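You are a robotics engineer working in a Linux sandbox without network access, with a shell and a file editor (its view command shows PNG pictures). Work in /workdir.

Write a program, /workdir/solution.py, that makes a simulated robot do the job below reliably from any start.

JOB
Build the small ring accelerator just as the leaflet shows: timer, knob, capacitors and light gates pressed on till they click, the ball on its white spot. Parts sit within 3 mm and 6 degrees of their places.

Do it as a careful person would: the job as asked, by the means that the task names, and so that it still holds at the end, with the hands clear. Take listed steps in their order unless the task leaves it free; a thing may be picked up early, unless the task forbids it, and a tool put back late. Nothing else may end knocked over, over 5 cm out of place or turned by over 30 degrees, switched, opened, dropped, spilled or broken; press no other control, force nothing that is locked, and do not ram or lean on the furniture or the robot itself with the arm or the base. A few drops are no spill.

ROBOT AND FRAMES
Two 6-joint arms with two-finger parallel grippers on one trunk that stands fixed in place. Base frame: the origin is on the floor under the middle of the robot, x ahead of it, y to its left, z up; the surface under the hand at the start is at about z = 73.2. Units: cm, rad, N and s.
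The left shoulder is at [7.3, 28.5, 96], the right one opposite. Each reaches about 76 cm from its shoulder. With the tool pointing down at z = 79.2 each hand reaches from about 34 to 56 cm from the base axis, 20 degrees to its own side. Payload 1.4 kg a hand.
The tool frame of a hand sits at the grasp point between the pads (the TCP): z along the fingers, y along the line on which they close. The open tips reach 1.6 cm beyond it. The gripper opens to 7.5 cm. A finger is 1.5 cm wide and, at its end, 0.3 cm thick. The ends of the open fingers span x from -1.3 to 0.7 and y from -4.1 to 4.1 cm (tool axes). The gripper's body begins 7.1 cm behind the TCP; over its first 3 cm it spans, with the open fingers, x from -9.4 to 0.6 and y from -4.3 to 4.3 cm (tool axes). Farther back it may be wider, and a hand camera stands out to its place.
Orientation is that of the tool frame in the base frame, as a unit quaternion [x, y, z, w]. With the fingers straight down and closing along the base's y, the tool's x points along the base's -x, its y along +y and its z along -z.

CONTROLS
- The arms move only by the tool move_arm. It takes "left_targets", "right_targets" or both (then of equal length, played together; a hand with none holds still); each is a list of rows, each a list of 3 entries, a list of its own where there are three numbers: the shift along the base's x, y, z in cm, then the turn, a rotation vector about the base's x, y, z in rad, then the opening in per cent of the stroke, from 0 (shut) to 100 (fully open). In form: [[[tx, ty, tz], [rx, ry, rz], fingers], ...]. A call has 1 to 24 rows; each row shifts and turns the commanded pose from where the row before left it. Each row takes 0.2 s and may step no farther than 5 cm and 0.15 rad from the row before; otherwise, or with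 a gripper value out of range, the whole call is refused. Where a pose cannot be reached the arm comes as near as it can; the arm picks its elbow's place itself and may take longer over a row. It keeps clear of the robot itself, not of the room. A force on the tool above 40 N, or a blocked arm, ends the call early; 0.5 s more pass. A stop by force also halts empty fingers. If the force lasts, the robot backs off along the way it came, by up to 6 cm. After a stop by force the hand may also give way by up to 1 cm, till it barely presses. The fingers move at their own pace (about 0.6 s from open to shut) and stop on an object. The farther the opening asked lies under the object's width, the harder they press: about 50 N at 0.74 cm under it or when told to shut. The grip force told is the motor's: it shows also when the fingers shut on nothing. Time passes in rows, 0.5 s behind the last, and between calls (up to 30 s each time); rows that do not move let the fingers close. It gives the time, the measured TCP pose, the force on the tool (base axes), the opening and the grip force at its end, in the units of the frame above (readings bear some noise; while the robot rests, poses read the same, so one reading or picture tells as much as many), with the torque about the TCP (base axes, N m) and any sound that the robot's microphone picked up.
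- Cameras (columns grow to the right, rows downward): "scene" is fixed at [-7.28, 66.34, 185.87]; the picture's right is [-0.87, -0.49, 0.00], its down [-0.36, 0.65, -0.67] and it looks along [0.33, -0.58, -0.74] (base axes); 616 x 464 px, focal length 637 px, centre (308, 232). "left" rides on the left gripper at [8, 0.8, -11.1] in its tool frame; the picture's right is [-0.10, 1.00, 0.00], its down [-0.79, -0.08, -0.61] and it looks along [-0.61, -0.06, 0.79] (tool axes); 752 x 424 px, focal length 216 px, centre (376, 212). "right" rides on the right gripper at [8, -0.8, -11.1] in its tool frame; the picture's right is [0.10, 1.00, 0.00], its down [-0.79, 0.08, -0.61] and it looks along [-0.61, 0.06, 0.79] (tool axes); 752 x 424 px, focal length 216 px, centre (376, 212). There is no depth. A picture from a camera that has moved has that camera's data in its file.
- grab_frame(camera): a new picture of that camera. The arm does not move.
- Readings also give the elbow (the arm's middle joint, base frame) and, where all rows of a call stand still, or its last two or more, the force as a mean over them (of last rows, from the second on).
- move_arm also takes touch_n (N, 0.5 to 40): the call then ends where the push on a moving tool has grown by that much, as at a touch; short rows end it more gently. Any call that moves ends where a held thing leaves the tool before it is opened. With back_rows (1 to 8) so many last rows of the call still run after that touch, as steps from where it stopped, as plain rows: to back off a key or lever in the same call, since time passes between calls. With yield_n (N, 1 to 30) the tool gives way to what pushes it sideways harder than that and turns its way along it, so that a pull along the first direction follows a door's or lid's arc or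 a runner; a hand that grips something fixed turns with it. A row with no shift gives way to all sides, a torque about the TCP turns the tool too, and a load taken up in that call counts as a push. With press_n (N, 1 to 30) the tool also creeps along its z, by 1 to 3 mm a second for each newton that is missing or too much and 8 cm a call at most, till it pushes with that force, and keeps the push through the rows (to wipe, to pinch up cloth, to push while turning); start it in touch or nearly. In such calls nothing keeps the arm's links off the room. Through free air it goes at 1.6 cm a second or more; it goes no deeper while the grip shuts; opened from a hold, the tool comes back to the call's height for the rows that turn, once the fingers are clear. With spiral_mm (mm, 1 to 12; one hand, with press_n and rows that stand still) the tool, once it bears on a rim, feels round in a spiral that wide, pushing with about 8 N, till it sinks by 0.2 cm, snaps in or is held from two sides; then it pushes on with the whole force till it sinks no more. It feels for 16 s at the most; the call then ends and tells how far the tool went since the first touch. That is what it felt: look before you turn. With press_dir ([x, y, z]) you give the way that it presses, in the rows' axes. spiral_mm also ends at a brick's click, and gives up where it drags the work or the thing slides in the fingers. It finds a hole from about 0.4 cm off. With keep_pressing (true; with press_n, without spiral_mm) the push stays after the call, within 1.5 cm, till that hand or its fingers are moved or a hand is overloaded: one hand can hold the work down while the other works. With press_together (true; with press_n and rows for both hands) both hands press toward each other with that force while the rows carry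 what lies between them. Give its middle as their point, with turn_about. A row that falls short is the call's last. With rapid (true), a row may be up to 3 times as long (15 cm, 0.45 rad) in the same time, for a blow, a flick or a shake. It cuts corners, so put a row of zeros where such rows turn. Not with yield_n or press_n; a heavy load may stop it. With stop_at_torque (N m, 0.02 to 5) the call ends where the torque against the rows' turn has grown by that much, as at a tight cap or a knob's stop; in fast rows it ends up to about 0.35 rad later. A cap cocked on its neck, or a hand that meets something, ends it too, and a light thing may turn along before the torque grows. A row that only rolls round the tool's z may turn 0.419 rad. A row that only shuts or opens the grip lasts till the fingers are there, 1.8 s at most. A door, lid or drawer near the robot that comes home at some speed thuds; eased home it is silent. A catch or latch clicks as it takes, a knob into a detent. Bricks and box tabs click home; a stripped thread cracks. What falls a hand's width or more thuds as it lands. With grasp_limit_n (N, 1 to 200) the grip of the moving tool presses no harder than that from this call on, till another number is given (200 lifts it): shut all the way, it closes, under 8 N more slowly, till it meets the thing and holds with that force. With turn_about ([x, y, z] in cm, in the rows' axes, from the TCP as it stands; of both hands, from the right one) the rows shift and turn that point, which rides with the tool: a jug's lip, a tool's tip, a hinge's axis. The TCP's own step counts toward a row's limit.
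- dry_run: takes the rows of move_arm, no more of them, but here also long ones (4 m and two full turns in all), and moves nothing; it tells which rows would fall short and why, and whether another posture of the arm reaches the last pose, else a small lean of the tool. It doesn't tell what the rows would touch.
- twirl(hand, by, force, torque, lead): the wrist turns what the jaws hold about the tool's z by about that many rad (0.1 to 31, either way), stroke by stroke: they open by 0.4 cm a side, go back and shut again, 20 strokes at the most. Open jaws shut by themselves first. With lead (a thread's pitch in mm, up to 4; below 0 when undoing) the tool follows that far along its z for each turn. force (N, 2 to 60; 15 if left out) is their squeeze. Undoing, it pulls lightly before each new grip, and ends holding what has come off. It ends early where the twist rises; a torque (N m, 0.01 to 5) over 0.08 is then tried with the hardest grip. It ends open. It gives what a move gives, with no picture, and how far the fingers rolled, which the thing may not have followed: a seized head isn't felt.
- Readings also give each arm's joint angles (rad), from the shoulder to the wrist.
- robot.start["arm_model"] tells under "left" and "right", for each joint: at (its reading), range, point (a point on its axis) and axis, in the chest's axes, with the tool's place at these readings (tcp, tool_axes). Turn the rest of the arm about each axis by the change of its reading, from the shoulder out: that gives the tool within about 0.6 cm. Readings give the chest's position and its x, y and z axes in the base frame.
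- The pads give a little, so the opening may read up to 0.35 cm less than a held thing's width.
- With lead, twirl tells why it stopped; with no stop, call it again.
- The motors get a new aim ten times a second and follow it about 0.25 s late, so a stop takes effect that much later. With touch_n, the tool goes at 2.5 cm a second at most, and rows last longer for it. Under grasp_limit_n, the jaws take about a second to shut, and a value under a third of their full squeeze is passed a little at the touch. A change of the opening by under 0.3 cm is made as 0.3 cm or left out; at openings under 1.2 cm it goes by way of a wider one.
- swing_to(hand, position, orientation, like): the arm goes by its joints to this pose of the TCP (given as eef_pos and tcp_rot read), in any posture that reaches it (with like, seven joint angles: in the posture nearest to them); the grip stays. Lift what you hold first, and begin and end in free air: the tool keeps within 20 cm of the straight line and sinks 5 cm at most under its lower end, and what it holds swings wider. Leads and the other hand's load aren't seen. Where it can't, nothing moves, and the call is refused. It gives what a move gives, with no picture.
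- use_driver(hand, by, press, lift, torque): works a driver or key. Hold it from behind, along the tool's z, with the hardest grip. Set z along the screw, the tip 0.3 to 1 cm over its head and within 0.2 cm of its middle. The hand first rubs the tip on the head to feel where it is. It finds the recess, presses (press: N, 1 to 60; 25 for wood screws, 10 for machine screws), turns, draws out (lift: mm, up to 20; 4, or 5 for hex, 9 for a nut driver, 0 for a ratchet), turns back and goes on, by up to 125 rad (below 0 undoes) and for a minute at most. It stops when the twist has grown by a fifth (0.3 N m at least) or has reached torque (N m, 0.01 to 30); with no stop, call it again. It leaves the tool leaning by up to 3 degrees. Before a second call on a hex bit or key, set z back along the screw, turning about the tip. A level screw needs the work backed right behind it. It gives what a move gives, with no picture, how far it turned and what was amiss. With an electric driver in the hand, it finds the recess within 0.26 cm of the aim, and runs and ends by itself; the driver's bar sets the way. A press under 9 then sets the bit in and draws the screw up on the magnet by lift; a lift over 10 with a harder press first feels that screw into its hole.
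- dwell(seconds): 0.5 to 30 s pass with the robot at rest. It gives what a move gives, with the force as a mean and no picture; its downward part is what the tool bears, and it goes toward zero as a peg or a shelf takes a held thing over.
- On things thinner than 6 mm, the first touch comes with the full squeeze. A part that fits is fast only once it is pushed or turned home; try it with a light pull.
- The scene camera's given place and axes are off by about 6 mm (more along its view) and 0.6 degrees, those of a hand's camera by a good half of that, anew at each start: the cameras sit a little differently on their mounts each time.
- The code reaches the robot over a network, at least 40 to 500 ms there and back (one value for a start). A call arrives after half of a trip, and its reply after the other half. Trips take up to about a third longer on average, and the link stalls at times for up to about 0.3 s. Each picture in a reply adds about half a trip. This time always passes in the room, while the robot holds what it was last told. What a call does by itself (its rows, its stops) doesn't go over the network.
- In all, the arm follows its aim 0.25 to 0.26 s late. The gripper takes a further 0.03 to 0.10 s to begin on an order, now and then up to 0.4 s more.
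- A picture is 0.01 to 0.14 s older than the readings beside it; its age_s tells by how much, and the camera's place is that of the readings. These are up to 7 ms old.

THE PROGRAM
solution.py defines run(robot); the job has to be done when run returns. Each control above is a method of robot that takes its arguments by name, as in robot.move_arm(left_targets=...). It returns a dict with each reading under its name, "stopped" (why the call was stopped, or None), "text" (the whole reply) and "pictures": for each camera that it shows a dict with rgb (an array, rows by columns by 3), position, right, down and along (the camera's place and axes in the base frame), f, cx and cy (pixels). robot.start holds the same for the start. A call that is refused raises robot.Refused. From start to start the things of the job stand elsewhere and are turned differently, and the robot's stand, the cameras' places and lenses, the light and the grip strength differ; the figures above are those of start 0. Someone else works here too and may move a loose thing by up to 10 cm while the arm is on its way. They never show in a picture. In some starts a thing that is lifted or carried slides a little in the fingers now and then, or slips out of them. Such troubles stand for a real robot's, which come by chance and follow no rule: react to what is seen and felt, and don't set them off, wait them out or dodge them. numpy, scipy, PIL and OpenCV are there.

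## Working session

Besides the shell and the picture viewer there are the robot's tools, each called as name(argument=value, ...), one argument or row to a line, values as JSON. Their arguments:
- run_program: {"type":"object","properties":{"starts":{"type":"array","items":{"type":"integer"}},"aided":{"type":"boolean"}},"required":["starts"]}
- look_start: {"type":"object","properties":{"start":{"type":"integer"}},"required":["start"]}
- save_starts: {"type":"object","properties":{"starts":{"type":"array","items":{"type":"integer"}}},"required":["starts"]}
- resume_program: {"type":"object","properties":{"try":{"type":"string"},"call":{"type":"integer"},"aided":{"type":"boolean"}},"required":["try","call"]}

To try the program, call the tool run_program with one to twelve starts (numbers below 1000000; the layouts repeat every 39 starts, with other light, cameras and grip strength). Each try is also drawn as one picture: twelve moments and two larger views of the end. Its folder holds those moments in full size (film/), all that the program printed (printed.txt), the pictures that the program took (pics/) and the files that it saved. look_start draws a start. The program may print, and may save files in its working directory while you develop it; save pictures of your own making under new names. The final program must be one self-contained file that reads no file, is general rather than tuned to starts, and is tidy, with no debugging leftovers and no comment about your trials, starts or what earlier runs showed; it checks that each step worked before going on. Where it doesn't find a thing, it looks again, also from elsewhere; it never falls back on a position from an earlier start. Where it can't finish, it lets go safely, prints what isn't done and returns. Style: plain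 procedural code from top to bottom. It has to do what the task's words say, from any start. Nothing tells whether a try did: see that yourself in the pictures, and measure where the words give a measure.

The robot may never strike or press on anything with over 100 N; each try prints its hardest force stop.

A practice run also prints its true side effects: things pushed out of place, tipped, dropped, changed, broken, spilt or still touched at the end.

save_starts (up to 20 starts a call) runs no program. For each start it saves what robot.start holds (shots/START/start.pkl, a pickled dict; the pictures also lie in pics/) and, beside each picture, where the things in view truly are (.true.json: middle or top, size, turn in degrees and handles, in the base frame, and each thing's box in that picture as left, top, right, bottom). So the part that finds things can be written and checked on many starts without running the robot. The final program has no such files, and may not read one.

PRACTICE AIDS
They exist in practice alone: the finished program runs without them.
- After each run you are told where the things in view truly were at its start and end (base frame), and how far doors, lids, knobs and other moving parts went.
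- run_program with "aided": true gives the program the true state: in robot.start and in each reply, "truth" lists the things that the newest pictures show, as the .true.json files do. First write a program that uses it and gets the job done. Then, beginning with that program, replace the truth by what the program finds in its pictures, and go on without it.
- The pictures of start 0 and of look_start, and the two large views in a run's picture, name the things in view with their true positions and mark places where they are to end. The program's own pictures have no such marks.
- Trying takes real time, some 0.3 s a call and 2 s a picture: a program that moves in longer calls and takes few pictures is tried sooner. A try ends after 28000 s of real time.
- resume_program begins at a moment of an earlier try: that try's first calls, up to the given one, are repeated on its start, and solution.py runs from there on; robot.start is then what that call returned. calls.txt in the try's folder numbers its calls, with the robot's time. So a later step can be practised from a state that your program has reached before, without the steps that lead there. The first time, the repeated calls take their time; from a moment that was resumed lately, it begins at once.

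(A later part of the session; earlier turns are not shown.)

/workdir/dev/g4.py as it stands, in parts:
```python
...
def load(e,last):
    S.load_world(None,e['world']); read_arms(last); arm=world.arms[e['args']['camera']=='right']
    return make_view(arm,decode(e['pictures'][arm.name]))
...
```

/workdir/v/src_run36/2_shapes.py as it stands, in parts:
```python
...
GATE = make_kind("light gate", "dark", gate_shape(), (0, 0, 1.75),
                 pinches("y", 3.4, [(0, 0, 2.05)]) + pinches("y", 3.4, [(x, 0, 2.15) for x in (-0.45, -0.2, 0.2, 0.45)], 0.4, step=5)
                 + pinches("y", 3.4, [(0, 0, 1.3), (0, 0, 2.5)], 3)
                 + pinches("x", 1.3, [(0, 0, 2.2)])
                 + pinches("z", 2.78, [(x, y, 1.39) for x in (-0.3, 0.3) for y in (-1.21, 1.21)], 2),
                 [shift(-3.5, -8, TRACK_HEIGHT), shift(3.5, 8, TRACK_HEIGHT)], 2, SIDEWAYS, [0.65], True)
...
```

```bash
cd /workdir && cat src/4_find.py
```

```text
# ---------------------------------------------------------------- finding things by colour
# A colour is three ranges: of log(red / green), of log(blue / green) and of log brightness,
# after the picture has been balanced on the mat.

MAT_COLOUR = np.array([68, 90, 77]) / 255
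COLOURS = {"mat": ((-0.55, -0.15), (-0.35, -0.04), (-2.4, 0)), "lime": ((-2, -0.55), (-2, -0.25), (-2, 1)),
           "blue": ((-2, -0.2), (0.24, 2), (-3, 1)), "purple": ((0.08, 1), (0.22, 2), (-3, 1)),
           "red": ((0.5, 3), (-0.46, 0.3), (-3, 1)), "orange": ((0.38, 1.1), (-3, -0.42), (-3, 1)),
           "yellow": ((-0.12, 0.34), (-3, -0.66), (-3, 1)), "grey": ((-0.2, 0.04), (0.02, 0.25), (-2.2, -0.3)),
           "dark": ((-0.15, 0.28), (-0.13, 0.25), (-5, -1.3)), "pale": ((-0.13, 0.075), (-0.08, 0.09), (-0.95, 1)),
           "table": ((0.07, 0.3), (-0.27, -0.06), (-1.2, 1)), "tinted": ((-0.13, 0.18), (-0.25, 0.09), (-1.6, 1))}
DULL = ("grey", "dark", "pale")


def colour_mask(view, colour, shadow=0.0):
    """The pixels of a colour, which may lie in a shadow so deep."""
    if view.shades is None:
        logs = np.log(cv2.GaussianBlur(view.light, (0, 0), 0.6) + 0.002) / 2.2
        red, green, blue = np.moveaxis(logs, 2, 0)
        mat = (abs(green - red - 0.3) < 0.15) & (abs(green - blue - 0.17) < 0.12)
        if mat.sum() > 6000:
            view.arm.balance = (np.log(MAT_COLOUR) - np.median(logs[mat][::7], 0)).astype(np.float32)
        logs += view.arm.balance
        view.shades = np.dstack([logs[..., 0] - logs[..., 1], logs[..., 2] - logs[..., 1], logs.max(2)])
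    low, high = np.transpose(COLOURS[colour])
    return cv2.inRange(view.shades, low - [0, 0, shadow], high) > 0


def seen_share(views, colour, unseen=0.0):
    """For each cell of the table, the share of the views that show this colour there."""
    maps = [ground_map(view, colour_mask(view, colour).astype(np.uint8), MAT_TOP) for view in views]
    hits, looks = sum(found * shown.astype(int) for found, shown in maps), sum(shown.astype(int) for _, shown in maps)
    return np.where(looks, hits / np.maximum(looks, 1), unseen).astype(np.float32)


def find_mat(views):
    """Finds the mat, calibrates on its edges, and gives its front, back, right and left limit."""
    size = [round(2 * half / CELL) | 1 for half in MAT_HALF]
    cover = cv2.blur(seen_share(views, "mat", 0.5), size, borderType=cv2.BORDER_CONSTANT)
    at = np.unravel_index(cover.argmax(), cover.shape)
    world.state[MAT.slot] = GROUND_X[at], GROUND_Y[at], 0
    if sum(track_mat(view, screens_of(view, [])) for view in views) < 3:
        raise Trouble("the mat is not to be found")
    for view in views:
        view.pose = camera_at(view.arm, view.q)
    return [middle + side * half for middle, half in zip(world.state[MAT.slot], MAT_HALF) for side in (-1, 1)]


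def find_fixtures(views):
    """The foot of the leaflet and the middles of the spools on either side of it."""
    behind = (GROUND_X > world.mat[1] - 2) & (GROUND_X < world.mat[1] + 24)
    white, table = seen_share(views, "pale"), seen_share(views, "table")

    def foot(x, y):
        face, before = (x > 0) & (x < 3) & (abs(y) < 21), (x < 0) & (x > -3) & (abs(y) < 21)
        return balanced(face, before | ((x > -1) & (x < 2) & (abs(abs(y) - 22.5) < 1.5)))

    _, leaflet = best_place(white, foot, np.arange(-16, 17, 2) * DEG, behind & (GROUND_X < world.mat[1] + 14))
    spools = []
    for side in (-1, 1):
        beside = behind & (side * (GROUND_Y - leaflet[1, 3]) > 28) & (GROUND_X > world.mat[1] + 9)
        beside &= (GROUND_Y > world.mat[2]) & (GROUND_Y < world.mat[3] + 5)
        spools.append(best_place(1 - table.clip(0, 0.5) * 2, lambda x, y: balanced(
            (x < 2) & (np.hypot(x, y) < 10), (x < 2) & (abs(np.hypot(x, y) - 11.5) < 1.5)), [0], beside)[1])
    return leaflet, spools


def on_mat(x, y, margin=0.0):
    x0, y0, yaw = world.state[MAT.slot]
    x, y = x - x0, y - y0
    return (abs(x + yaw * y) < MAT_HALF[0] - margin) & (abs(y - yaw * x) < MAT_HALF[1] - margin)


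def on_board(x, y, margin=0.0):
    return (abs(carry(inverse(board_pose()), [(x, y, 0)])[0, :2]) + margin < BOARD_HALF).all()


def ground_height(x, y):
    """The height of what lies under a part: the board with what is built on it, the mat or the bare table."""
    if on_board(x, y):
        around = np.linspace(-0.4, 0.4, 3)
        return np.median(heights_of(world.built, board_pose(), *np.meshgrid(x + around, y + around)).clip(BOARD_TOP))
    return MAT_TOP if on_mat(x, y, -0.5) else MAT_TOP - MAT_THICKNESS


def middle_of(kind, T):
    return carry(T, [kind.middle])[..., 0, :]


def resting_doubt(kind, T, length):
    """What is known of a part that lies about near this pose, as a covariance in its own frame."""
    x, y, z = middle_of(kind, T)
    if on_board(x, y, -0.8 * kind.radius):
        around = np.linspace(-kind.radius, kind.radius, 15)
        level = np.ptp(heights_of(world.built, board_pose(), *np.meshgrid(x + around, y + around))) < 0.1
        height, tilt = (0.15, 0.8 * DEG) if level and on_board(x, y) else (0.7, 12 * DEG)
    elif on_mat(x, y, -kind.radius) and not on_mat(x, y, kind.radius):
        height, tilt = 0.2, 4 * DEG
    else:
        height, tilt = 0.15, 0.8 * DEG
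    return restated(spread((length, length, height), (tilt, tilt, 15 * DEG)), inverse(T) @ shift(x, y, z))


def silhouette(view, kind, T):
    """Where a part with pose T in the camera's frame shows its colour and where it does not, and their corner."""
    pixels = project(view, carry(T, np.concatenate(kind.shape.solids))).clip(-200, view.size + 200)
    rim = int(np.clip(0.45 * view.focal / middle_of(kind, T)[2], 3, 7))
    corner = np.floor(pixels.min(0)).astype(int) - rim - 1
    size = np.ceil(pixels.max(0)).astype(int) + rim + 2 - corner
    mask = convex_mask(view, kind.shape.solids, T, np.zeros(size[::-1], np.uint8), 1, corner)
    mask[(grown(mask, rim) > 0) & (mask == 0)] = 2
    for patch, normal in kind.shape.patches:
        if normal is None or (T[:3, :3] @ normal) @ carry(T, patch)[0] < 0:
            convex_mask(view, [patch], T, mask, 0 if normal is None else 2, corner)
    return (mask == 1).astype(np.float32), (mask == 2).astype(np.float32), corner


def glints(view, distance=None):
    """Round spots that are whiter than all about them, as the mirror ball is on any ground.

    They lie at this distance or, without one, on the table. The dull stud in the mat's corner does not count.
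    """
    red, blue, level = np.moveaxis(view.shades, 2, 0)
    white, mask = level - np.ptp([red, blue, 0 * red], axis=0), np.zeros(red.shape, np.uint8)
    v, u = np.nonzero((white > -0.47) & (white >= grown(white, 2)) & (np.hypot(red, blue + 0.02) < 0.1))
    if not len(u):
        return mask > 0
    rays = unit(np.c_[(np.c_[u, v] - view.centre) / view.focal, np.ones(len(u))])
    spots = rays * (distance or (view.pose[2, 3] - MAT_TOP - 0.8) / (-rays @ view.pose[2, :3]).clip(0.1)[:, None])
    across, angles = unit(np.cross(rays, [0, 1, 0])), np.arange(0, 360, 5)[:, None, None] * DEG
    rings = np.cos(angles) * across + np.sin(angles) * np.cross(rays, across)
    about = pixels_at(white, project(view, spots + 1.25 * rings)).max(0)
    at_stud = norm(np.cross(rays, carry(inverse(view.pose) @ landmark_pose(MAT), [MAT_STUD]))) < 1.2
    for k in np.flatnonzero(white[v, u] > np.maximum(about + 0.07, np.where(at_stud, -0.33, -1))):
        disc = spots[k] + np.sqrt(np.linspace(0, 1.2, 16))[:, None, None] * rings[::2, k]
        shine = (pixels_at(white, project(view, disc)) - about[k]).clip(1e-6)
        convex_mask(view, [np.average(disc.reshape(-1, 3), 0, shine.ravel()) + 0.65 * rings[:, k]], shift(), mask)
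    return mask > 0


def kind_mask(view, kind, T=None, shadow=0.0):
    """The pixels that may show a part of this kind, lying on the table or with a pose near T in the camera's frame."""
    mask = colour_mask(view, kind.colour, shadow)
    if kind is BALL and (T is None or (view.pose @ T)[2, 3] < BOARD_TOP + 1.5):
        mask &= glints(view, None if T is None else norm(T[:3, 3]))
    if kind is KNOB and T is not None and (view.pose @ T)[2, 3] < BOARD_TOP + 2 and on_board(*(view.pose @ T)[:2, 3], 1):
        # Lying on the board, its shaded side is tinted brown.
        mask |= colour_mask(view, "tinted")
    return mask


def evidence_of(mask, unknown):
    """1 where the picture shows a part's colour, 0 where it does not, and in between where it cannot tell."""
    return np.where(unknown, 0.45, mask).astype(np.float32)


def likeness(view, kind, T, evidence, reach):
    """How well a part's silhouette fits the colour when it may slide by some pixels, and by which it slides."""
    if middle_of(kind, T)[2] < 4:
        return 0.0, np.zeros(2)
    body, rim, corner = silhouette(view, kind, T)
    window = cv2.warpAffine(evidence, np.c_[np.eye(2), reach - corner].astype(float), np.add(body.shape[::-1], 2 * reach).tolist(),
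                            flags=cv2.INTER_NEAREST, borderValue=0.45)
    extra = cv2.matchTemplate((window == 1).astype(np.float32), rim, cv2.TM_CCORR)
    scores = cv2.matchTemplate(window, body, cv2.TM_CCORR) / (body.sum() + extra + 1)
    return float(scores.max()), np.array(np.unravel_index(scores.argmax(), scores.shape))[::-1] - reach


def point_under(view, pixel, z):
    ray = view.pose[:3, :3] @ np.r_[(pixel - view.centre) / view.focal, 1]
    return view.pose[:3, 3] + ray * (z - view.pose[2, 3]) / min(ray[2], -1e-3)


def slid(view, kind, T, pixels):
    """The pose, moved along the table so that it shows so many pixels away."""
    middle = middle_of(kind, T)
    there = point_under(view, project(view, carry(inverse(view.pose), [middle]))[0] + pixels, middle[2])
    return shift(*(there - middle)) @ T


def colour_candidates(view, kind, evidence, edges, reach):
    """Where the part's colour ends, across each sample of its silhouette."""
    body, rim, corner = silhouette(view, kind, edges.pose)
    near = edges.pixels[:, None] - corner + np.array([[-2], [2]]) * edges.normals[:, None]
    inward = pixels_at(body, near) * pixels_at(rim, near)[:, ::-1]
    steps = np.arange(-reach - 3, reach + 3.01)
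    profile = pixels_at(evidence, edges.pixels[:, None] + steps[:, None] * edges.normals[:, None])
    fall = (profile[:, :-4] + profile[:, 1:-3] - profile[:, 3:-1] - profile[:, 4:]) / 2
    return peaks((inward[:, :1] - inward[:, 1:]) * fall - 0.6, steps[2:-2], 2.0)


def lamp_vote(view, kind, T):
    """1 if the red lamp of a light gate shows where this pose has it, -1 if it ought to but does not."""
    lamp = carry(T, [(0, 0, 2.85)])[0]
    pixel = project(view, lamp)
    if kind is not GATE or unit(lamp) @ T[:3, 2] > -0.15 or not inside(view, pixel, 4):
        return 0
    u, v = pixel.round().astype(int)
    red, blue, _ = np.moveaxis(view.shades[v - 2:v + 3, u - 2:u + 3], 2, 0)
    return 0 if gripper_mask(view)[v, u] else 1 if (red + blue.clip(None, 0)).max() > 0.25 else -1


def fit_finely(view, kind, T, doubt, evidence, screens, search, start=None):
    """Fits a part's edges, and adds the covariance, how well the colour matches, and the merit on the whole."""
    fit = fit_edges(view, kind.shape, T, doubt, screens, search, start, blur=0.4)
    fit.doubt = np.linalg.inv(np.linalg.inv(doubt) + fit.information)
    fit.match = likeness(view, kind, fit.pose, evidence, 1)[0]
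    # The knob's silhouette is much the same whichever way it lies, so its edges count for more.
    fit.merit = fit.match + (0.9 if kind is KNOB else 0.4) * fit.score + 0.06 * lamp_vote(view, kind, fit.pose)
    return fit


def fit_part(view, kind, T, doubt, evidence, screens, start=None):
    """Fits a part near pose T in the camera's frame: roughly by its colour, then finely by its edges."""
    scale = view.focal / max(middle_of(kind, T)[2], 5)
    search = [(int(reach * scale) + 3, reach * scale / 2 + 1) for reach in (0.9, 0.4)]
    rough = fit_edges(view, kind.shape, T, doubt, (), search, start, partial(colour_candidates, view, kind, evidence), 0.5)
    return fit_finely(view, kind, T, doubt, evidence, screens, NARROW, rough.pose)


def fit_resting(view, kind, T, evidence, screens):
    """Fits a part that lies about near pose T."""
    fit = fit_part(view, kind, inverse(view.pose) @ T, resting_doubt(kind, T, 1.0), evidence, screens)
    fit.pose = view.pose @ fit.pose
    return fit


def best_turns(view, kind, rest, evidence, pixel, reach, level=None):
    """The poses in which a part in this rest best fits the colour at a pixel, on the ground or at a level above it."""
    x, y, _ = point_under(view, pixel, (level or MAT_TOP) + middle_of(kind, rest)[2])
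    if level and not on_board(x, y):
        return []
    yaws = np.arange(0, 360 / (len(kind.twins) if abs(rest[2, 2]) > 0.9 else 1), 15) * DEG
    poses = shift(x, y, level or ground_height(x, y)) @ turn("z", yaws) @ rest
    matches, slides = zip(*(likeness(view, kind, inverse(view.pose) @ T, evidence, reach) for T in poses))
    best = matches >= np.maximum(np.roll(matches, 1), np.roll(matches, -1)).clip(0.35)
    return [(matches[k], slid(view, kind, poses[k], slides[k])) for k in np.flatnonzero(best)]


def piled_turns(view, kind, rests, evidence, pixel, reach):
    """The same for a dropped part, which may have come to lie on top of the built ones."""
    tries = [guess for rest, level in itertools.product(rests, BOARD_TOP + np.arange(0, 4, 1.3))
             for guess in best_turns(view, kind, rest, evidence, pixel, reach, level)]
    heights = world.fixed.copy()
    raise_relief(heights, world.built, board_pose())
    return [(match, T) for match, T in tries if abs(headroom(heights, carry(T, kind.shape.points))) < 0.8]


def search_part(view, kind, evidence, pixel, reach, screens, any_rest):
    """The best of all ways in which a part may lie near a pixel."""
    found, upset = [], kind.name in world.upset
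    for unusual, rests in enumerate((kind.rests[:kind.usual_rests], kind.rests[kind.usual_rests:] if any_rest else [])):
        grounded = [guess for rest in rests for guess in best_turns(view, kind, rest, evidence, pixel, reach)]
        piled = piled_turns(view, kind, rests, evidence, pixel, reach) if upset and kind is not BALL else []
        for tries, handicap in ((grounded, 0), (piled, 0.03)):
            for _, T in sorted(tries, key=lambda guess: -guess[0])[:5]:
                found.append(fit_resting(view, kind, T, evidence, screens))
                found[-1].merit -= handicap + 0.05 * unusual
        if found and max(fit.match for fit in found) > 0.8 and not upset:
            break
    return max(found, key=lambda fit: fit.merit, default=None)


def surroundings(view, part=None, built=True):
    """The kinds of the parts other than this one, each with its pose in the camera's frame."""
    poses = [board_pose() @ other.place if built and other.place is not None else
             tool_at(view.arm, view.q) @ view.arm.in_hand if other is view.arm.load else other.pose for other in world.parts]
    return [(other.kind, inverse(view.pose) @ T) for other, T in zip(world.parts, poses) if other is not part and T is not None]


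def screens_of(view, parts):
    """The gripper, the board and these parts, as shapes with poses in the camera's frame."""
    return [gripper_screen(view), (BARE_BOARD, inverse(view.pose) @ board_pose())] + [(kind.shape, T) for kind, T in parts]


def covered(view, parts, colour=None, before=np.inf):
    """The pixels hidden by the gripper, and by fittings and parts that may have this colour or lie nearer than a distance."""
    mask = np.zeros(view.size[::-1], np.uint8)
    things = [(BARE_BOARD.solids[1:], colour in DULL, inverse(view.pose) @ board_pose())]
    for solids, alike, T in things + [(kind.shape.solids, kind.colour == colour, T) for kind, T in parts]:
        convex_mask(view, [solid for solid in solids if alike or norm(carry(T, solid).mean(0)) < before], T, mask)
    return (grown(mask, 2) > 0) | gripper_mask(view)


def setting(view, part, T, shadow=0.0):
    """For a part near pose T in the camera's frame: the evidence of its colour, and the screens that may hide it."""
    kind, middle = part.kind, middle_of(part.kind, T)
    near = [(other, at) for other, at in surroundings(view, part)
            if norm(np.cross(middle_of(other, at), unit(middle))) < other.radius + 2 * kind.radius + 1]
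    # Areas of its colour that are much larger than the part are a background, against which it does not show.
    size = int(2.6 * kind.radius * view.focal / max(middle[2], 5)) | 1
    background = cv2.morphologyEx(kind_mask(view, kind, T).astype(np.uint8), cv2.MORPH_OPEN, np.ones((size, size))) > 0
    unknown = covered(view, near, kind.colour, norm(middle)) | background
    return evidence_of(kind_mask(view, kind, T, shadow), unknown), screens_of(view, near)


def refit(view, part, T, tight, wide, starts):
    """Fits a part within a tight covariance of pose T in the camera's frame, unless it has clearly shifted."""
    kind, (evidence, screens) = part.kind, setting(view, part, T, 0.5)
    kept = fit_finely(view, kind, T, tight, evidence, screens, MEDIUM[1:])
    fits = [fit_finely(view, kind, T, wide, evidence, screens, MEDIUM[1:], start) for start in starts]
    fits += [fit_part(view, kind, T, wide, evidence, screens, start) for start in starts[::3]]
    in_view = max(kept.support, 1e-3) / max(kept.score, 1e-3)

    def merit(fit):
        step = gap(T, fit.pose)
        return 0.7 * fit.match + min(fit.support / in_view, 1) + (0.15 if fit is kept else -0.02 * step @ np.linalg.solve(wide, step))

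    best = max([kept, *fits], key=merit)
    best.shifted = best is not kept
    if kind is BALL:
        # Its outline is too faint to tell its distance.
        best.pose = pose(unit(best.pose[:3, 3]) * norm(T[:3, 3]), best.pose[:3, :3])
    note("   refit", kept.match, kept.score, gap(T, kept.pose) * [10, 10, 10, 57, 57, 57], "free", max(map(merit, fits)) - merit(kept), gap(T, max(fits, key=merit).pose) * [10, 10, 10, 57, 57, 57])
    return best


def search_track(view, ball):
    """Takes over the ball's pose if the view shows it anywhere in the track; gives that pose on the board."""
    board = track_board(view, screens_of(view, surroundings(view, built=False))[2:])
    if board is None:
        return None
    others = surroundings(view, ball)
    poses, screens = board.pose @ TRACK_LINE, screens_of(view, others)
    tops = carry(poses, [(0, 0, 0.35)])[:, 0]
    free = (tops[:, 2] > 4) & (tops[:, 2] < 28) & inside(view, project(view, tops), 10)
    for screen, at in screens:
        free &= ~hidden(screen, inverse(at)[:3, 3], carry(inverse(at), tops), 0.05)
    evidence = (colour_mask(view, BALL.colour) & ~covered(view, others, BALL.colour, 0)).astype(np.float32)
    matches = np.array([likeness(view, BALL, T, evidence, 1)[0] if seen else 0 for T, seen in zip(poses, free)])
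    best = np.flatnonzero(matches >= np.maximum(np.roll(matches, 1), np.roll(matches, -1)).clip(0.25))
    fits = [fit_finely(view, BALL, T, spread((0.3, 0.06, 0.04), 0.01), evidence, screens, NARROW) for T in poses[best]]
    for fit, place in zip(fits, TRACK_LINE[best]):
        # Gleams on the grey track look much like the ball; near its spot the track is orange.
        fit.score += 0.12 * (norm((place - BALL.places[0])[:2, 3]) < 1.3)
    fit = max(fits, key=lambda fit: fit.score + 0.3 * fit.match, default=None)
    note("  in track", fit and (round(fit.match, 2), round(float(fit.score), 2), (inverse(board.pose) @ fit.pose)[:3, 3]))
    if fit is None or fit.match < 0.3 or fit.score < 0.65:
        return None
    show("track", view, BALL.shape, fit)
    ball.pose, ball.doubt = view.pose @ fit.pose, fit.doubt
    return inverse(board.pose) @ fit.pose


def may_lie_at(x, y):
    """Whether a part can lie there, on the table before or between the fixtures."""
    front, back, right, left = world.mat
    cell = ((np.array([x, y]) - RELIEF_CORNER) / GRAIN).astype(int).clip(0, np.subtract(RELIEF_SIZE, 1))
    return front - 3 < x < back + 20 and right - 3.5 < y < left + 6 + 0.4 * (x - front) and (world.fixed[tuple(cell)] < 77 or x < back)


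def in_sight(eye, spot, heights=None):
    """Whether the fixtures, or all things in a relief, leave the view from the eye to a spot free."""
    return headroom(world.fixed if heights is None else heights, np.linspace(eye, spot + 3 * unit(eye - spot), 30, axis=-2)) > 0


def sightings(view, kind, steepness):
    """Parts of a kind that the view shows apart from the known ones, at no flatter an angle than this."""
    # A part that has been dropped may lie on others, and is looked for where its colour stands out from theirs.
    plain = []
    if kind.name in world.upset and kind in (CLIP, GATE, BALL):
        plain = [BLUE_COIL, ORANGE_COIL] + [CURVE, TIMER, CAPACITOR] * (kind is CLIP)
    evidence = evidence_of(kind_mask(view, kind), covered(view, [known for known in surroundings(view) if known[0] not in plain]))
    _, _, boxes, centres = cv2.connectedComponentsWithStats(
        cv2.morphologyEx((evidence == 1).astype(np.uint8), cv2.MORPH_CLOSE, np.ones((3, 3))))
    found = []
    for (_, _, width, height, area), centre in zip(boxes[1:], centres[1:]):
        spot = point_under(view, centre, MAT_TOP + 1)
        ray = spot - view.pose[:3, 3]
        scale = view.focal / (ray @ view.pose[:3, 2])
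        if -unit(ray)[2] < steepness or scale < 9 * steepness - 1.5 or not may_lie_at(*spot[:2]):
            continue
        size = kind.radius * scale
        # Of a curve that lies on other curves, only scraps stand out.
        least = 0.06 if kind is CURVE and kind.name in world.upset else 0.25
        if least < area / size ** 2 < 12 and in_sight(view.pose[:3, 3], spot):
            reach = int(0.3 * size + abs(max(width, height) / 2 - 0.8 * size)) + 2
            fit = search_part(view, kind, evidence, centre, reach, [gripper_screen(view)], kind.name in world.upset)
            if fit and fit.match > 0.5 and fit.score > 0.3:
                show("seen_" + kind.colour, view, kind.shape, Record(pose=inverse(view.pose) @ fit.pose, score=fit.match))
                found.append(fit)
    return found


def shows(view, spot):
    seen = carry(inverse(view.pose), [spot])[0]
    pixel = project(view, seen)
    return (seen[2] > 4 and inside(view, pixel, 15) and not gripper_mask(view)[tuple(pixel[::-1].astype(int))]
            and in_sight(view.pose[:3, 3], spot))


def agreement(views, kind, T):
    """How well the three best views bear out that a part lies there."""
    ranked = []
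    for view in views:
        if shows(view, middle_of(kind, T)):
            ranked.append((norm(middle_of(kind, T) - view.pose[:3, 3]) ** 2 / (view.pose[2, 3] - MAT_TOP), view))
    matches = []
    for _, view in sorted(ranked, key=lambda pair: pair[0])[:3]:
        seen = inverse(view.pose) @ T
        matches.append(likeness(view, kind, seen, evidence_of(kind_mask(view, kind, seen), gripper_mask(view)), 3)[0])
    return np.mean(matches + matches[:1]) if matches else 0.0


def swap_ends(capacitor):
    flip = shift(z=3.4) @ turn("x", PI)
    capacitor.pose, capacitor.doubt = capacitor.pose @ flip, restated(capacitor.doubt, flip)


def note_print(view, part):
    """Weighs which end of a capacitor bears the print, which is its top, and turns its pose to suit."""
    T, red = inverse(view.pose) @ part.pose, colour_mask(view, "red")
    x, y = (grid.ravel() for grid in np.meshgrid(np.linspace(-0.55, 0.55, 9), np.linspace(-1.3, 1.3, 19)))
    for z, side in ((3.4, 1), (0, -1)):
        points = carry(T, np.c_[x, y, np.full(len(x), z)])
        pixels = project(view, points)
        facing = -side * unit(points.mean(0)) @ T[:3, 2]
        if facing > 0.3 and points[:, 2].min() > 3 and inside(view, pixels).all():
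            u, v = pixels.round().astype(int).T
            if not covered(view, surroundings(view, part), "red", norm(points.mean(0)))[v, u].any():
                printed = np.clip((0.85 - red[v, u].mean()) / 0.15, -1, 1)
                part.top_known += side * printed * (facing * view.focal / points[0, 2] / 10) ** 2
    if part.top_known < 0:
        part.top_known *= -1
        swap_ends(part)


def lost_parts():
    return [part for part in world.parts
            if part.pose is None and part.place is None and all(arm.load is not part for arm in world.arms)]


def is_taken(place):
    return any(part.place is place for part in world.parts)


def collect(views, kind):
    """Gives poses to those parts of a kind that have none, as far as the views show them."""
    for steepness, least in ((0.8, 0.72), (0.62, 0.68), (0.62, 0.55), (0.4, 0.55)):
        for view in views:
            missing = [part for part in lost_parts() if part.kind is kind]
            if not missing:
                return
            fits = [fit for fit in sightings(view, kind, steepness)
                    if all(norm(middle_of(kind, fit.pose) - spot) > 2 for spot in missing[0].doubted)]
            for fit in fits:
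                fit.match = agreement(views, kind, fit.pose)
                note("seen", kind.name, middle_of(kind, fit.pose), round(fit.merit, 2), round(fit.match, 2))
            for part, fit in zip(missing, sorted((fit for fit in fits if fit.match > least), key=lambda fit: -fit.match)):
                middle = middle_of(kind, fit.pose)
                known = [middle_of(other.kind, other.pose) for other in world.parts if other.pose is not None]
                known += [middle_of(kind, board_pose() @ place) for place in kind.places if is_taken(place)]
                if all(norm(spot - middle) > 1.5 for spot in known):
                    part.pose, part.doubt, part.top_known = fit.pose, fit.doubt, 0.0
                    if part.last is None or norm(middle - part.last) > 2:
                        part.blame = 0
                    note("found", kind.name, middle_of(kind, fit.pose), fit.match)
```

```bash
cd /workdir && ls; ls runs 2>/dev/null | tail -3; cat mk.sh; ls dev | head -100
```

```text
__pycache__
dev
mk.sh
pics
runs
shots
solution.py
src
start0
v
036_start414
036_start417
036_start428
#!/bin/bash
# mk.sh [extra files]: development build
cd /workdir; cat src/*.py "$@" dev/hooks.py > solution.py; python -m py_compile solution.py && wc -l solution.py
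ba.py
ball.py
base.py
bd.py
bd0.py
bd1.py
bh.py
bp.py
bz.py
cal4.py
cb.py
chk.py
cm.py
crops.py
dd.sh
drops.py
e1.py
e2.py
ed.py
fake.py
feas.py
final.py
fing.py
g1.py
g2.py
g3.py
g4.py
g5.py
g6.py
geo.py
h.py
h2.py
hooks.py
kin.py
knob.pkl
lastp.py
m.sh
mat.py
matba.py
mont.py
n.sh
notes.txt
off.py
pc.py
ps.py
q.py
reach.py
s.py
shapes.py
slips.py
sol_run18.py
sol_run22.py
t.py
t.sh
t2.py
t3.py
t_a.py
t_b.py
t_c.py
t_d.py
t_e.py
t_none.py
t_o.py
t_o2.py
t_p.py
t_r.py
t_survey.py
t_x.py
tp.py
u.py
ws.py
x.py
x1.py
x2.py
x3.py
x4.py
x5.py
x6.py
x7.py
x8.py
x9.py
```

```bash
cd /workdir && ls runs/036_start390 runs/036_start390/pics | head -20; ls runs/036_start390/pics | tail -60 | tr '\n' ' '; echo; sed -n 870,945p runs/036_start390/calls.txt | cut -c1-260
```

```text
runs/036_start390:
calls.txt
film
film.png
pics
printed.txt
solution.py

runs/036_start390/pics:
000_left.json
000_left.png
000_right.json
000_right.png
000_scene.json
000_scene.png
004_right.json
004_right.png
007_right.json
007_right.png
011_right.json
781_right.json 781_right.png 785_right.json 785_right.png 789_right.json 789_right.png 792_right.json 792_right.png 809_right.json 809_right.png 815_right.json 815_right.png 819_right.json 819_right.png 833_left.json 833_left.png 837_left.json 837_left.png 840_left.json 840_left.png 856_right.json 856_right.png 860_right.json 860_right.png 864_right.json 864_right.png 867_right.json 867_right.png 886_right.json 886_right.png 891_right.json 891_right.png 903_right.json 903_right.png 905_right.json 905_right.png 918_right.json 918_right.png 920_right.json 920_right.png 931_right.json 931_right.png 937_right.json 937_right.png 942_right.json 942_right.png 949_right.json 949_right.png 952_left.json 952_left.png 964_right.json 964_right.png 976_left.json 976_left.png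 988_left.json 988_left.png 993_left.json 993_left.png 996_left.json 996_left.png 
870 1482.2 s move_arm
871 1483.8 s dwell
872 1485.3 s dwell
873 1490.1 s move_arm
874 1490.6 s grab_frame
875 1492.4 s move_arm
876 1493.7 s move_arm
877 1495.6 s move_arm
878 1499.3 s move_arm
879 1499.8 s grab_frame
880 1501.5 s move_arm
881 1502.7 s move_arm
882 1504.4 s move_arm
883 1506.4 s move_arm
884 1507.9 s move_arm
885 1510.3 s move_arm
886 1510.8 s grab_frame
887 1525.8 s move_arm
888 1530.5 s move_arm
889 1531.1 s grab_frame
890 1534.3 s move_arm
891 1535.5 s move_arm
892 1536.8 s move_arm
893 1538.0 s move_arm
894 1539.4 s move_arm
895 1540.9 s dwell
896 1542.2 s move_arm
897 1543.4 s move_arm
898 1545.0 s dwell
899 1559.8 s move_arm
900 1564.7 s move_arm
901 1565.3 s grab_frame
902 1567.7 s move_arm
903 1569.0 s move_arm
904 1570.5 s move_arm
905 1571.9 s move_arm
906 1573.4 s dwell
907 1574.9 s dwell
908 1576.2 s move_arm
909 1577.4 s move_arm
910 1592.4 s move_arm
911 1597.1 s move_arm
912 1597.6 s grab_frame
913 1600.7 s move_arm
914 1602.0 s move_arm
915 1603.2 s move_arm
916 1604.5 s move_arm
917 1606.0 s move_arm
918 1607.6 s dwell
919 1608.8 s move_arm
920 1610.0 s move_arm
921 1611.5 s dwell
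922 1627.1 s move_arm
923 1628.9 s move_arm
924 1629.4 s grab_frame
925 1631.3 s move_arm
926 1633.7 s move_arm
927 1635.0 s move_arm
928 1636.4 s move_arm
929 1637.0 s grab_frame
930 1638.7 s move_arm
931 1641.3 s move_arm
932 1641.8 s grab_frame
933 1643.6 s move_arm
934 1644.9 s move_arm
935 1646.1 s move_arm
936 1647.5 s move_arm
937 1648.9 s move_arm
938 1650.4 s dwell
939 1653.4 s move_arm
940 1654.0 s grab_frame
941 1655.9 s move_arm
942 1657.1 s move_arm
943 1658.4 s move_arm
944 1659.7 s move_arm
945 1660.9 s move_arm
```

```bash
cd /workdir && grep -n "^GATE\|^CLIP\|^CURVE\|^KNOB\|^TIMER\|^CAPACITOR\|^BALL\|_COIL =\|^STEPS\|^DISC" -A6 src/2_shapes.py | head -130; cat dev/hooks.py; cat dev/t_r.py; cat dev/t_none.py
```

```text
163:CURVE_MIDDLE = turn("z", PI / 4) @ shift(x=8)
164-
165-
166-def clip_shape():
167-    s = sketch(0.15)
168-    add_box(s, -0.6, 0.6, -0.72, 0.72, 0, 3.28, foot=0.5)
169-    for side in (-1, 1):
--
212:BALL_RADIUS = 0.7
213-
214-
215-def ball_shape():
216-    """The bright part of the mirror ball. Each sample stands for the outline in one direction."""
217-    s = sketch(0.12)
218-    directions = [(turn("z", 2.4 * k) @ turn("y", np.arccos(1 - (k + 0.5) / 30)))[:3, 2] for k in range(60)]
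--
341:TIMER = make_kind("timer", "purple", timer_shape(), (0, 0, 1.2),
342-                  pinches("y", 4, [(0, 0, 1.6)]) + pinches("y", 4, [(-1.5, 0, 1.6), (1.5, 0, 1.6)], 1)
343-                  + pinches("x", 6.4, [(0, 0, 1.6)], 1) + pinches("z", TIMER_HEIGHT, [(-0.5, 0, 1.2)], 1),
344-                  [shift()], rims=[SOCKET_HEIGHT], clicks=True)
345:CAPACITOR = make_kind("capacitor", "red", capacitor_shape(), (0, 0, 1.7),
346-                      pinches("y", 4, [(0, 0, 1.8)])
347-                      + pinches("y", 4, [(x, 0, z) for x in (-0.5, 0.5) for z in (1.8, 2.6)], 0.3, step=5)
348-                      + pinches("x", 2.2, [(0, 0, 2.2)]) + pinches("z", 3.4, [(0, 0, 1.7)], 0.3),
349-                      [shift(x=-7.6), shift(x=7.6)], 2, SIDEWAYS, [SOCKET_HEIGHT], True)
350:KNOB = make_kind("knob", "pale", knob_shape(), (0, 0, 0.85),
351-                 pinches("y", 1.94, [(0, 0, 1.1)]) + pinches("y", 1.94, [(0, 0, 0.5)], 4) + pinches("z", 1.7, [(0, 0, 0.85)], 1),
352-                 [shift(SHAFT_X, 0, TIMER_HEIGHT + 0.23)], 24, rims=[1.15], clicks=True)
353-ORANGE_COIL, BLUE_COIL, CURVE, BALL = coil_kind("orange", 0), coil_kind("blue", PI), curve_kind(), ball_kind()
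354:CLIP = make_kind("lock clip", "yellow", clip_shape(), (0, 0, 1.2),
355-                 pinches("x", 1.2, [(0, 0, 2.4)]) + pinches("y", 1.44, [(0, 0, 2.4)]) + pinches("x", 1.2, [(0, 0, 2.8)], 0.3)
356-                 + pinches("y", 1.44, [(0, 0, 2.85)], 0.3) + pinches("z", 3.28, [(0, 0, 1.64)], 1),
357-                 [shift(x, y, EYELET_HEIGHT) @ turn("z", 0 if y else PI / 2)
358-                  for x, y in ((-5, -10.7), (5, -10.7), (-5, 10.7), (5, 10.7), (-15.7, 0), (15.7, 0))],
359-                 2, rims=[PIN_HEIGHT - EYELET_HEIGHT])
360:GATE = make_kind("light gate", "dark", gate_shape(), (0, 0, 1.75),
361-                 pinches("y", 3.4, [(0, 0, 2.05)]) + pinches("y", 3.4, [(x, 0, 2.15) for x in (-0.45, -0.2, 0.2, 0.45)], 0.4, step=5)
362-                 + pinches("y", 3.4, [(0, 0, 1.3), (0, 0, 2.5)], 3)
363-                 + pinches("x", 1.3, [(0, 0, 2.2)])
364-                 + pinches("z", 2.78, [(x, y, 1.39) for x in (-0.3, 0.3) for y in (-1.21, 1.21)], 2),
365-                 [shift(-3.5, -8, TRACK_HEIGHT), shift(3.5, 8, TRACK_HEIGHT)], 2, SIDEWAYS, [0.65], True)
366:DISC = make_kind("green disc", "lime", disc_shape(), (0, 0, 0.3), [], [], 24)
367:STEPS = [CAPACITOR, TIMER, KNOB, BLUE_COIL, ORANGE_COIL, CURVE, CLIP, GATE, BALL]


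# ---- development hooks
import pickle, os, time, sys, traceback
np.set_printoptions(precision=2, suppress=True, linewidth=200)
LOG = []
T0 = time.time()
SHOW = Record(n=0, on=True, pic=0, call=0)
def note(*a):
    with open('notes.txt', 'a') as f: print(f"[{time.time()-T0:.0f}s c{SHOW.call} p{SHOW.pic}]", *[round(float(v), 2) if isinstance(v, (float, np.floating)) else v for v in a], file=f if SHOW.on else sys.stdout)
def overlay(view, items, screens=(), z=None, size=520):
    rgb = (view.light.clip(0, 1) ** (1 / 2.2) * 255).astype(np.uint8)
    uvs = [visible_edges(view, s, T, screens).pixels for s, T in items]
    a = np.concatenate(uvs + [np.zeros((0, 2))])
    if not len(a): a = np.array([[0, 0], view.size])
    crop = np.r_[np.maximum(a.min(0) - 22, 0), np.minimum(a.max(0) + 22, view.size)].astype(int)
    z = z or min(6, size / max(crop[2:] - crop[:2]) if max(crop[2:] - crop[:2]) < 300 else 1.6)
    im = cv2.resize(rgb[crop[1]:crop[3], crop[0]:crop[2]], None, fx=z, fy=z, interpolation=cv2.INTER_CUBIC)
    for uv, col in zip(uvs, [(0, 255, 255), (255, 0, 255), (255, 255, 0)] * 9):
        for u, v in (uv - crop[:2] + .5) * z - .5: cv2.circle(im, (int(round(u * 16)), int(round(v * 16))), 12, col, -1, cv2.LINE_AA, 4)
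    return im[::-1, ::-1].copy()
def show(tag, view, shape, fit, screens=()):
    if not SHOW.on or fit is None: return
    os.makedirs('show', exist_ok=True); SHOW.n += 1
    im = overlay(view, [(shape, fit.pose)], screens)
    cv2.putText(im, f"p{SHOW.pic} {tag} {fit.score:.2f}", (4, 16), 0, .5, (255, 255, 255), 1)
    cv2.imwrite(f'show/{SHOW.pic:03d}_{SHOW.n:04d}_{tag}.jpg', im[:, :, ::-1])
class Logged:
    def __init__(s, r):
        s.r = r; s.start = r.start; s.Refused = r.Refused; s.keep('start', {}, r.start)
    def keep(s, name, kw, r):
        d = {k: r[k] for k in r.keys() if k != 'pictures'}; d['call'] = name; d['args'] = kw
        if r.get('pictures'):
            d['pictures'] = {c: {k: (cv2.imencode('.png', np.asarray(p[k]))[1] if k == 'rgb' else p[k]) for k in p.keys()} for c, p in r['pictures'].items()}
        if hasattr(world, 'state'): d['state'] = world.state.copy()
        if name == 'grab_frame': d['world'] = world_dict()
        with open('log.pkl', 'ab') as f: pickle.dump(d, f)
        if 'truth' in d: SHOW.truth = d['truth']
    def __getattr__(s, name):
        def call(**kw):
            SHOW.call += 1; SHOW.pic += name == 'grab_frame'
            r = getattr(s.r, name)(**kw); s.keep(name, kw, r)
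            odd = [l for l in r['text'].split('\n') if l and not l.startswith(('left_', 'right_', 'chest', 'time', 'stops so far', 'right joints', 'left joints', 'head pan')) and 'as much as was asked' not in l]
            if odd and name != 'grab_frame': note('TEXT', odd)
            return r
        return call
_run = run
def run(robot):
    try: _run(Logged(robot))
    except Exception as e: note(traceback.format_exc()); print('CRASH', repr(e))
    import resource; note('END', 'cpu', time.process_time(), 'MB', resource.getrusage(resource.RUSAGE_SELF).ru_maxrss // 1024)
def world_dict():
    d = {k: v for k, v in world.__dict__.items() if k not in ('robot', 'reply', 'built', 'fixed', 'parts', 'arms')}
    def place(p): return None if p.place is None else [q is p.place for q in p.kind.places].index(True)
    d['parts'] = [{**p.__dict__, 'kind': p.kind.name, 'place': place(p), 'blame': 0} for p in world.parts]
    d['arms'] = [{**a.__dict__, 'load': None if a.load is None else [p is a.load for p in world.parts].index(True)} for a in world.arms]
    d['SHOW'] = (SHOW.call, SHOW.pic)
    return d
def save_world():
    """a checkpoint to resume from"""
    os.makedirs('cp', exist_ok=True)
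    pickle.dump(world_dict(), open(f'cp/{SHOW.call:04d}.pkl', 'wb')); note('CHECKPOINT', SHOW.call)
try: START = int(os.getcwd().split('_start')[-1])
except ValueError: START = 0
CAP = Record(time=1e9, troubles=3)
def checkpoint(kind):
    save_world()
    return time.time() - T0 > CAP.time or sum(p.failures for p in world.parts if p.kind is kind) >= CAP.troubles
def set_up_resume(robot, path):
    load_world(robot, path)
    read_arms(robot.start)
    for arm in world.arms: arm.aim = stated_tool(arm, arm.q)
def load_world(robot, path):
    d = pickle.load(open(path, 'rb')) if isinstance(path, str) else dict(path); SHOW.call, SHOW.pic = d.pop('SHOW')
    world.__dict__.update(d); world.robot = robot
    world.parts = [Record(**p) for p in d['parts']]
    for p in world.parts:
        p.__dict__.setdefault('vain_pushes', []); p.__dict__.setdefault('doubted', []); p.__dict__.setdefault('misses', 0)
        p.kind = [k for k in BY_SIZE if k.name == p.kind][0]
        if p.place is not None: p.place = p.kind.places[p.place]
    world.arms = [Record(**a) for a in d['arms']]
    for a in world.arms:
        if a.load is not None: a.load = world.parts[a.load]
    world.fixed = fixed_relief()
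    world.built = joined([(BARE_BOARD, shift())] + [(p.kind.shape, p.place) for p in world.parts if p.place is not None])


def run(robot):
    CAP.time, CAP.troubles = 900, 6
    set_up_resume(robot, '/workdir/runs/020_start79/cp/0419.pkl')
    build(CURVE)
    note("MISSING", [part.kind.name for part in world.parts if part.kind.places and part.place is None])


def run(robot): pass
```

```bash
cd /workdir && python - <<'E'
import json,numpy as np,glob
import solution as S
np.set_printoptions(precision=2,suppress=True)
print(S.GATE.engage,S.GATE.drop,S.GATE.berth,S.GATE.rims,S.TRACK_HEIGHT,S.BOARD_TOP)
for n in (809,815,819,856,860,864,867,886,891,903,905,918,920,931,937,942,949,964):
    d=json.load(open(f'runs/036_start390/pics/{n}_right.json'))
    print(n,np.array(d['position']),np.array(d['along']),np.array(d['right']))
print(d.keys())
E
sed -n 820,930p runs/036_start390/calls.txt | awk '{printf "%s:%s:%s ", $1,$2,substr($4,1,4)}'; cat runs/036_start390/printed.txt; sed -n 255,340p src/2_shapes.py
```

```text
0.65 0.0 0.0 [0.65] 2.57 74.2
809 [ 42.65 -50.45  90.39] [ 0.28 -0.68 -0.68] [ 0.91  0.4  -0.02]
815 [ 42.7  -49.92  85.15] [ 0.27 -0.68 -0.68] [ 0.91  0.4  -0.04]
819 [25.56 -6.61 87.79] [-0.05  0.72 -0.69] [-1.   -0.07  0.01]
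856 [ 22.03 -10.07  94.6 ] [ 0.18  0.41 -0.9 ] [-0.89  0.45  0.03]
860 [ 22.43 -10.11  89.25] [ 0.17  0.41 -0.9 ] [-0.9   0.44  0.03]
864 [ 32.46 -24.09  94.26] [-0.01 -0.46 -0.89] [ 1.    0.02 -0.02]
867 [ 32.48 -23.62  93.1 ] [-0.01 -0.47 -0.88] [ 1.    0.01 -0.02]
886 [ 32.55 -23.86  92.47] [-0.01 -0.45 -0.89] [ 1.    0.01 -0.01]
891 [ 32.94 -23.8   92.98] [-0.03 -0.47 -0.88] [ 1.    0.   -0.03]
903 [ 32.76 -23.83  92.99] [-0.01 -0.46 -0.89] [ 1.    0.02 -0.02]
905 [ 32.75 -23.82  93.  ] [-0.01 -0.46 -0.89] [ 1.    0.02 -0.02]
918 [ 32.82 -23.75  92.96] [-0.02 -0.46 -0.89] [ 1.    0.01 -0.02]
920 [ 32.8  -23.74  92.98] [-0.02 -0.46 -0.89] [ 1.    0.01 -0.02]
931 [ 32.8  -23.83  92.94] [-0.02 -0.46 -0.89] [ 1.    0.01 -0.02]
937 [16.51 -4.1  90.19] [ 0.49 -0.04 -0.87] [-0.07  0.99 -0.08]
942 [22.73 -9.7  90.79] [ 0.15  0.39 -0.91] [-0.9   0.44  0.03]
949 [ 20.42 -14.02  93.23] [ 0.31  0.64 -0.7 ] [-0.9   0.44 -0.  ]
964 [26.51 -4.09 92.26] [ 0.07  0.09 -0.99] [-0.52  0.85  0.04]
dict_keys(['position', 'right', 'down', 'along', 'f', 'cx', 'cy', 'age_s'])
820:1408.3:move 821:1413.9:move 822:1419.6:move 823:1420.9:move 824:1421.4:grab 825:1423.7:move 826:1424.8:move 827:1426.1:move 828:1427.4:move 829:1427.9:grab 830:1430.1:move 831:1431.3:move 832:1432.5:move 833:1433.7:move 834:1434.9:move 835:1436.1:move 836:1437.4:move 837:1438.6:move 838:1439.8:move 839:1441.1:move 840:1442.5:move 841:1443.1:grab 842:1445.2:move 843:1445.8:grab 844:1448.1:move 845:1449.3:move 846:1450.7:move 847:1451.9:move 848:1453.1:move 849:1454.3:move 850:1455.9:move 851:1457.2:move 852:1458.6:move 853:1459.9:move 854:1461.1:move 855:1462.6:move 856:1463.2:grab 857:1465.4:move 858:1466.0:grab 859:1468.2:move 860:1469.4:move 861:1470.7:move 862:1471.9:move 863:1473.2:move 864:1474.4:move 865:1475.6:move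 866:1477.0:move 867:1478.2:move 868:1479.6:move 869:1480.1:grab 870:1482.2:move 871:1483.8:dwel 872:1485.3:dwel 873:1490.1:move 874:1490.6:grab 875:1492.4:move 876:1493.7:move 877:1495.6:move 878:1499.3:move 879:1499.8:grab 880:1501.5:move 881:1502.7:move 882:1504.4:move 883:1506.4:move 884:1507.9:move 885:1510.3:move 886:1510.8:grab 887:1525.8:move 888:1530.5:move 889:1531.1:grab 890:1534.3:move 891:1535.5:move 892:1536.8:move 893:1538.0:move 894:1539.4:move 895:1540.9:dwel 896:1542.2:move 897:1543.4:move 898:1545.0:dwel 899:1559.8:move 900:1564.7:move 901:1565.3:grab 902:1567.7:move 903:1569.0:move 904:1570.5:move 905:1571.9:move 906:1573.4:dwel 907:1574.9:dwel 908:1576.2:move 909:1577.4:move 910:1592.4:move 911:1597.1:move 912:1597.6:grab 913:1600.7:move 914:1602.0:move 915:1603.2:move 916:1604.5:move 917:1606.0:move 918:1607.6:dwel 919:1608.8:move 920:1610.0:move 921:1611.5:dwel 922:1627.1:move 923:1628.9:move 924:1629.4:grab 925:1631.3:move 926:1633.7:move 927:1635.0:move 928:1636.4:move 929:1637.0:grab 930:1638.7:move Taking up the track curve afresh: the arm has not arrived: stopped in row 4 (right hand): the held thing left the tool; the commanded pose is now the measured one.
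Taking up the light gate afresh: the part does not go onto its place.
Taking up the light gate afresh: the fingers have met something.
Taking up the light gate afresh: the fingers have met something.
Taking up the light gate afresh: the fingers have met something.
Taking up the light gate afresh: something lies under the part.
Taking up the light gate afresh: the way down is stopped: stopped in row 1 (right hand): the force on the tool changed by as much as was asked; the commanded pose now lies on the row's line, as far along as the tool got.
Taking up the light gate afresh: the fingers have met something.
Taking up the light gate afresh: the way down is stopped: stopped in row 1 (right hand): the force on the tool changed by as much as was asked; the commanded pose now lies on the row's line, as far along as the tool got.
Taking up the light gate afresh: something lies under the part.
Taking up the light gate afresh: the board is not where it was.
The accelerator is built.
PALM = palm_shape()
BARE_BOARD = board_shape()
MAT_EDGE = mat_shape()


def gripper_shape(opening):
    return joined([(PALM, shift())] + [(FINGERS[side], shift(y=side * opening / 2)) for side in (-1, 1)])


# ---------------------------------------------------------------- the kit

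def rest_pose(shape, middle, down):
    """How a shape comes to lie when it is laid with this direction down, its middle over the origin."""
    corners = np.concatenate(shape.solids)
    planes = ConvexHull(corners).equations
    down = unit(np.array(down, float))
    for _ in range(9):
        down = planes[(-(planes @ np.r_[middle, 1]) / np.maximum(planes[:, :3] @ down, 1e-9)).argmin(), :3]
    level = np.eye(3)[abs(down).argmin()]
    T = pose((0, 0, 0), [np.cross(np.cross(down, level), down), np.cross(level, down), -down]) @ shift(*-np.array(middle))
    return shift(z=-carry(T, corners)[:, 2].min()) @ T


def pinches(axis, width, spots, cost=0.0, step=10):
    """Grasps across an axis at some spots, from all round it: tool pose, width and cost."""
    across = {"x": turn("z", PI / 2), "y": shift(), "z": turn("x", PI / 2)}[axis]
    return [(shift(*spot) @ across @ turn("x", flip) @ turn("y", angle) @ shift(x, 0, depth - FINGER_TIP), width, cost + extra)
            for spot in spots for flip in (0, PI) for angle in np.arange(0, 360, step) * DEG
            for x, depth, extra in ((0.25, 0.9, 0), (0.15, 0.5, 0.3), (-0.15, 0.4, 0.6))]


def make_kind(name, colour, shape, middle, grasps, places, turns=1, downs=((0, 0, -1),), rims=(0.0,),
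              clicks=False, drop=0.0, berth=0.0, squeeze=200):
    """A kind of part.

    It looks the same after so many turns about z. Off its mark, it comes to rest on a rim, so high above its place.
    It may be let go up to drop above its place, and is kept a berth along its x while it passes its neighbours.
    The squeeze on it is limited to so many newtons.
    """
    others = [down for down in np.r_[np.eye(3), -np.eye(3)[2 * (turns > 1):]] if tuple(down) not in downs]
    tools, widths, costs = (np.array(column) for column in zip(*grasps)) if grasps else ([], [], [])
    return Record(name=name, colour=colour, shape=shape, middle=np.array(middle, float), places=places,
                  tools=tools, widths=widths, costs=costs, twins=turn("z", np.arange(turns) * 2 * PI / turns),
                  rests=np.array([rest_pose(shape, middle, down) for down in [*downs, *others]]), usual_rests=len(downs),
                  radius=norm(np.concatenate(shape.solids) - middle).max(), rims=np.array(rims), engage=max(rims),
                  clicks=clicks, drop=drop, berth=berth, squeeze=squeeze)


def coil_kind(colour, yaw):
    grasps = (pinches("y", 4.6, [(0, 0, 2.9)]) + pinches("y", 3.2, [(-3.1, 0, 1.8), (3.1, 0, 1.8)], 1.5)
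              + pinches("x", 3.6, [(0, 0, 3.7)], 5) + pinches("z", 4.9, [(0, 0, 2.45)], 7))
    return make_kind(colour + " coil", colour, coil_shape(), (0, -0.1, 2.0), grasps, [turn("z", yaw) @ shift(y=-8)], rims=[PIN_HEIGHT])


def curve_kind():
    """The pads have to bear evenly on the inner wall, or they would turn the curve."""
    pad = np.linspace([(0.6, 0, FINGER_TIP), (-0.73, 0, FINGER_TIP)], [(0.6, 0, -2.5), (-3.5, 0, -2.5)], 40).reshape(-1, 3)
    grasps = []
    for tool, width, cost in pinches("x", 3.2, [(0, 0, 1.5)]):
        _, along, height = carry(tool, pad).T
        along = along[height < TRACK_HEIGHT - 0.1]
        tool = shift(y=-(along.min() + along.max()) / 2) @ tool
        grasps += [(shift(x=-8) @ turn("z", angle * DEG) @ shift(x=8) @ tool, width, cost + extra)
                   for angle, extra in ((0, 0), (-15, 0.7), (15, 0.7), (-30, 1.8), (30, 1.8))]
    places = [shift(x) @ turn("z", k * PI / 2) @ CURVE_MIDDLE for k, x in enumerate((5, -5, -5, 5))]
    return make_kind("track curve", "grey", curve_shape(), (-0.7, 0, 1.2), grasps + pinches("z", TRACK_HEIGHT, [(0, 0, 1.3)], 1),
                     places, rims=[TRACK_HEIGHT, PIN_HEIGHT], berth=0.15)


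HALF_LAP = np.concatenate([shift(np.arange(-5, 5, 0.2), -8), shift(x=5) @ turn("z", np.arange(0, PI, 0.025)) @ shift(y=-8)])
TRACK_LINE = shift(z=1.92 + BALL_RADIUS) @ np.concatenate([HALF_LAP, turn("z", PI) @ HALF_LAP])


def ball_kind():
    """Its place is tilted, so that the fingers lean away from the coil. The last two grasps take it from the track."""
    white_spot = shift(3.62, -8, 1.92 + BALL_RADIUS) @ turn("y", 4 * DEG)
    kind = make_kind("ball", "pale", ball_shape(), (0, 0, 0), [], [white_spot], 24, drop=1.5, squeeze=7)
    kind.tools = np.array([turn("y", PI) @ shift(x, 0, depth - FINGER_TIP)
                           for x, depth in ((-0.02, 0.28), (-0.25, 0.25), (-0.3, 0.1), (0.05, -0.35), (-0.4, -0.35))])
    kind.widths, kind.costs = np.full(5, 2 * BALL_RADIUS), np.array([0, 1.5, 3, 30, 36])
    kind.twins = np.concatenate([kind.twins @ turn("y", pitch * DEG) for pitch in range(-50, 31, 10)])
    kind.rests = shift(z=[BALL_RADIUS])
    return kind


SIDEWAYS = ((1, 0, 0), (0, 0, -1))
```

```bash
cd /workdir && python - <<'E'
import cv2,numpy as np
ims=[]
for n in (864,867,886,891,903,918,931,937):
    im=cv2.imread(f'runs/036_start390/pics/{n}_right.png')[150:330,286:466]
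    im=cv2.resize(im,None,fx=2.6,fy=2.6,interpolation=cv2.INTER_CUBIC)[::-1,::-1].copy()
    im=(255*(im/255.)**0.7).astype(np.uint8)
    for y in range(0,460,52): cv2.line(im,(0,y),(12,y),(0,255,255),1)
    cv2.putText(im,str(n),(16,20),0,.7,(255,255,255),2); ims.append(im)
cv2.imwrite('v/a.png',np.vstack([np.hstack(ims[:4]),np.hstack(ims[4:])]))
E
```

```text
(no output)
```

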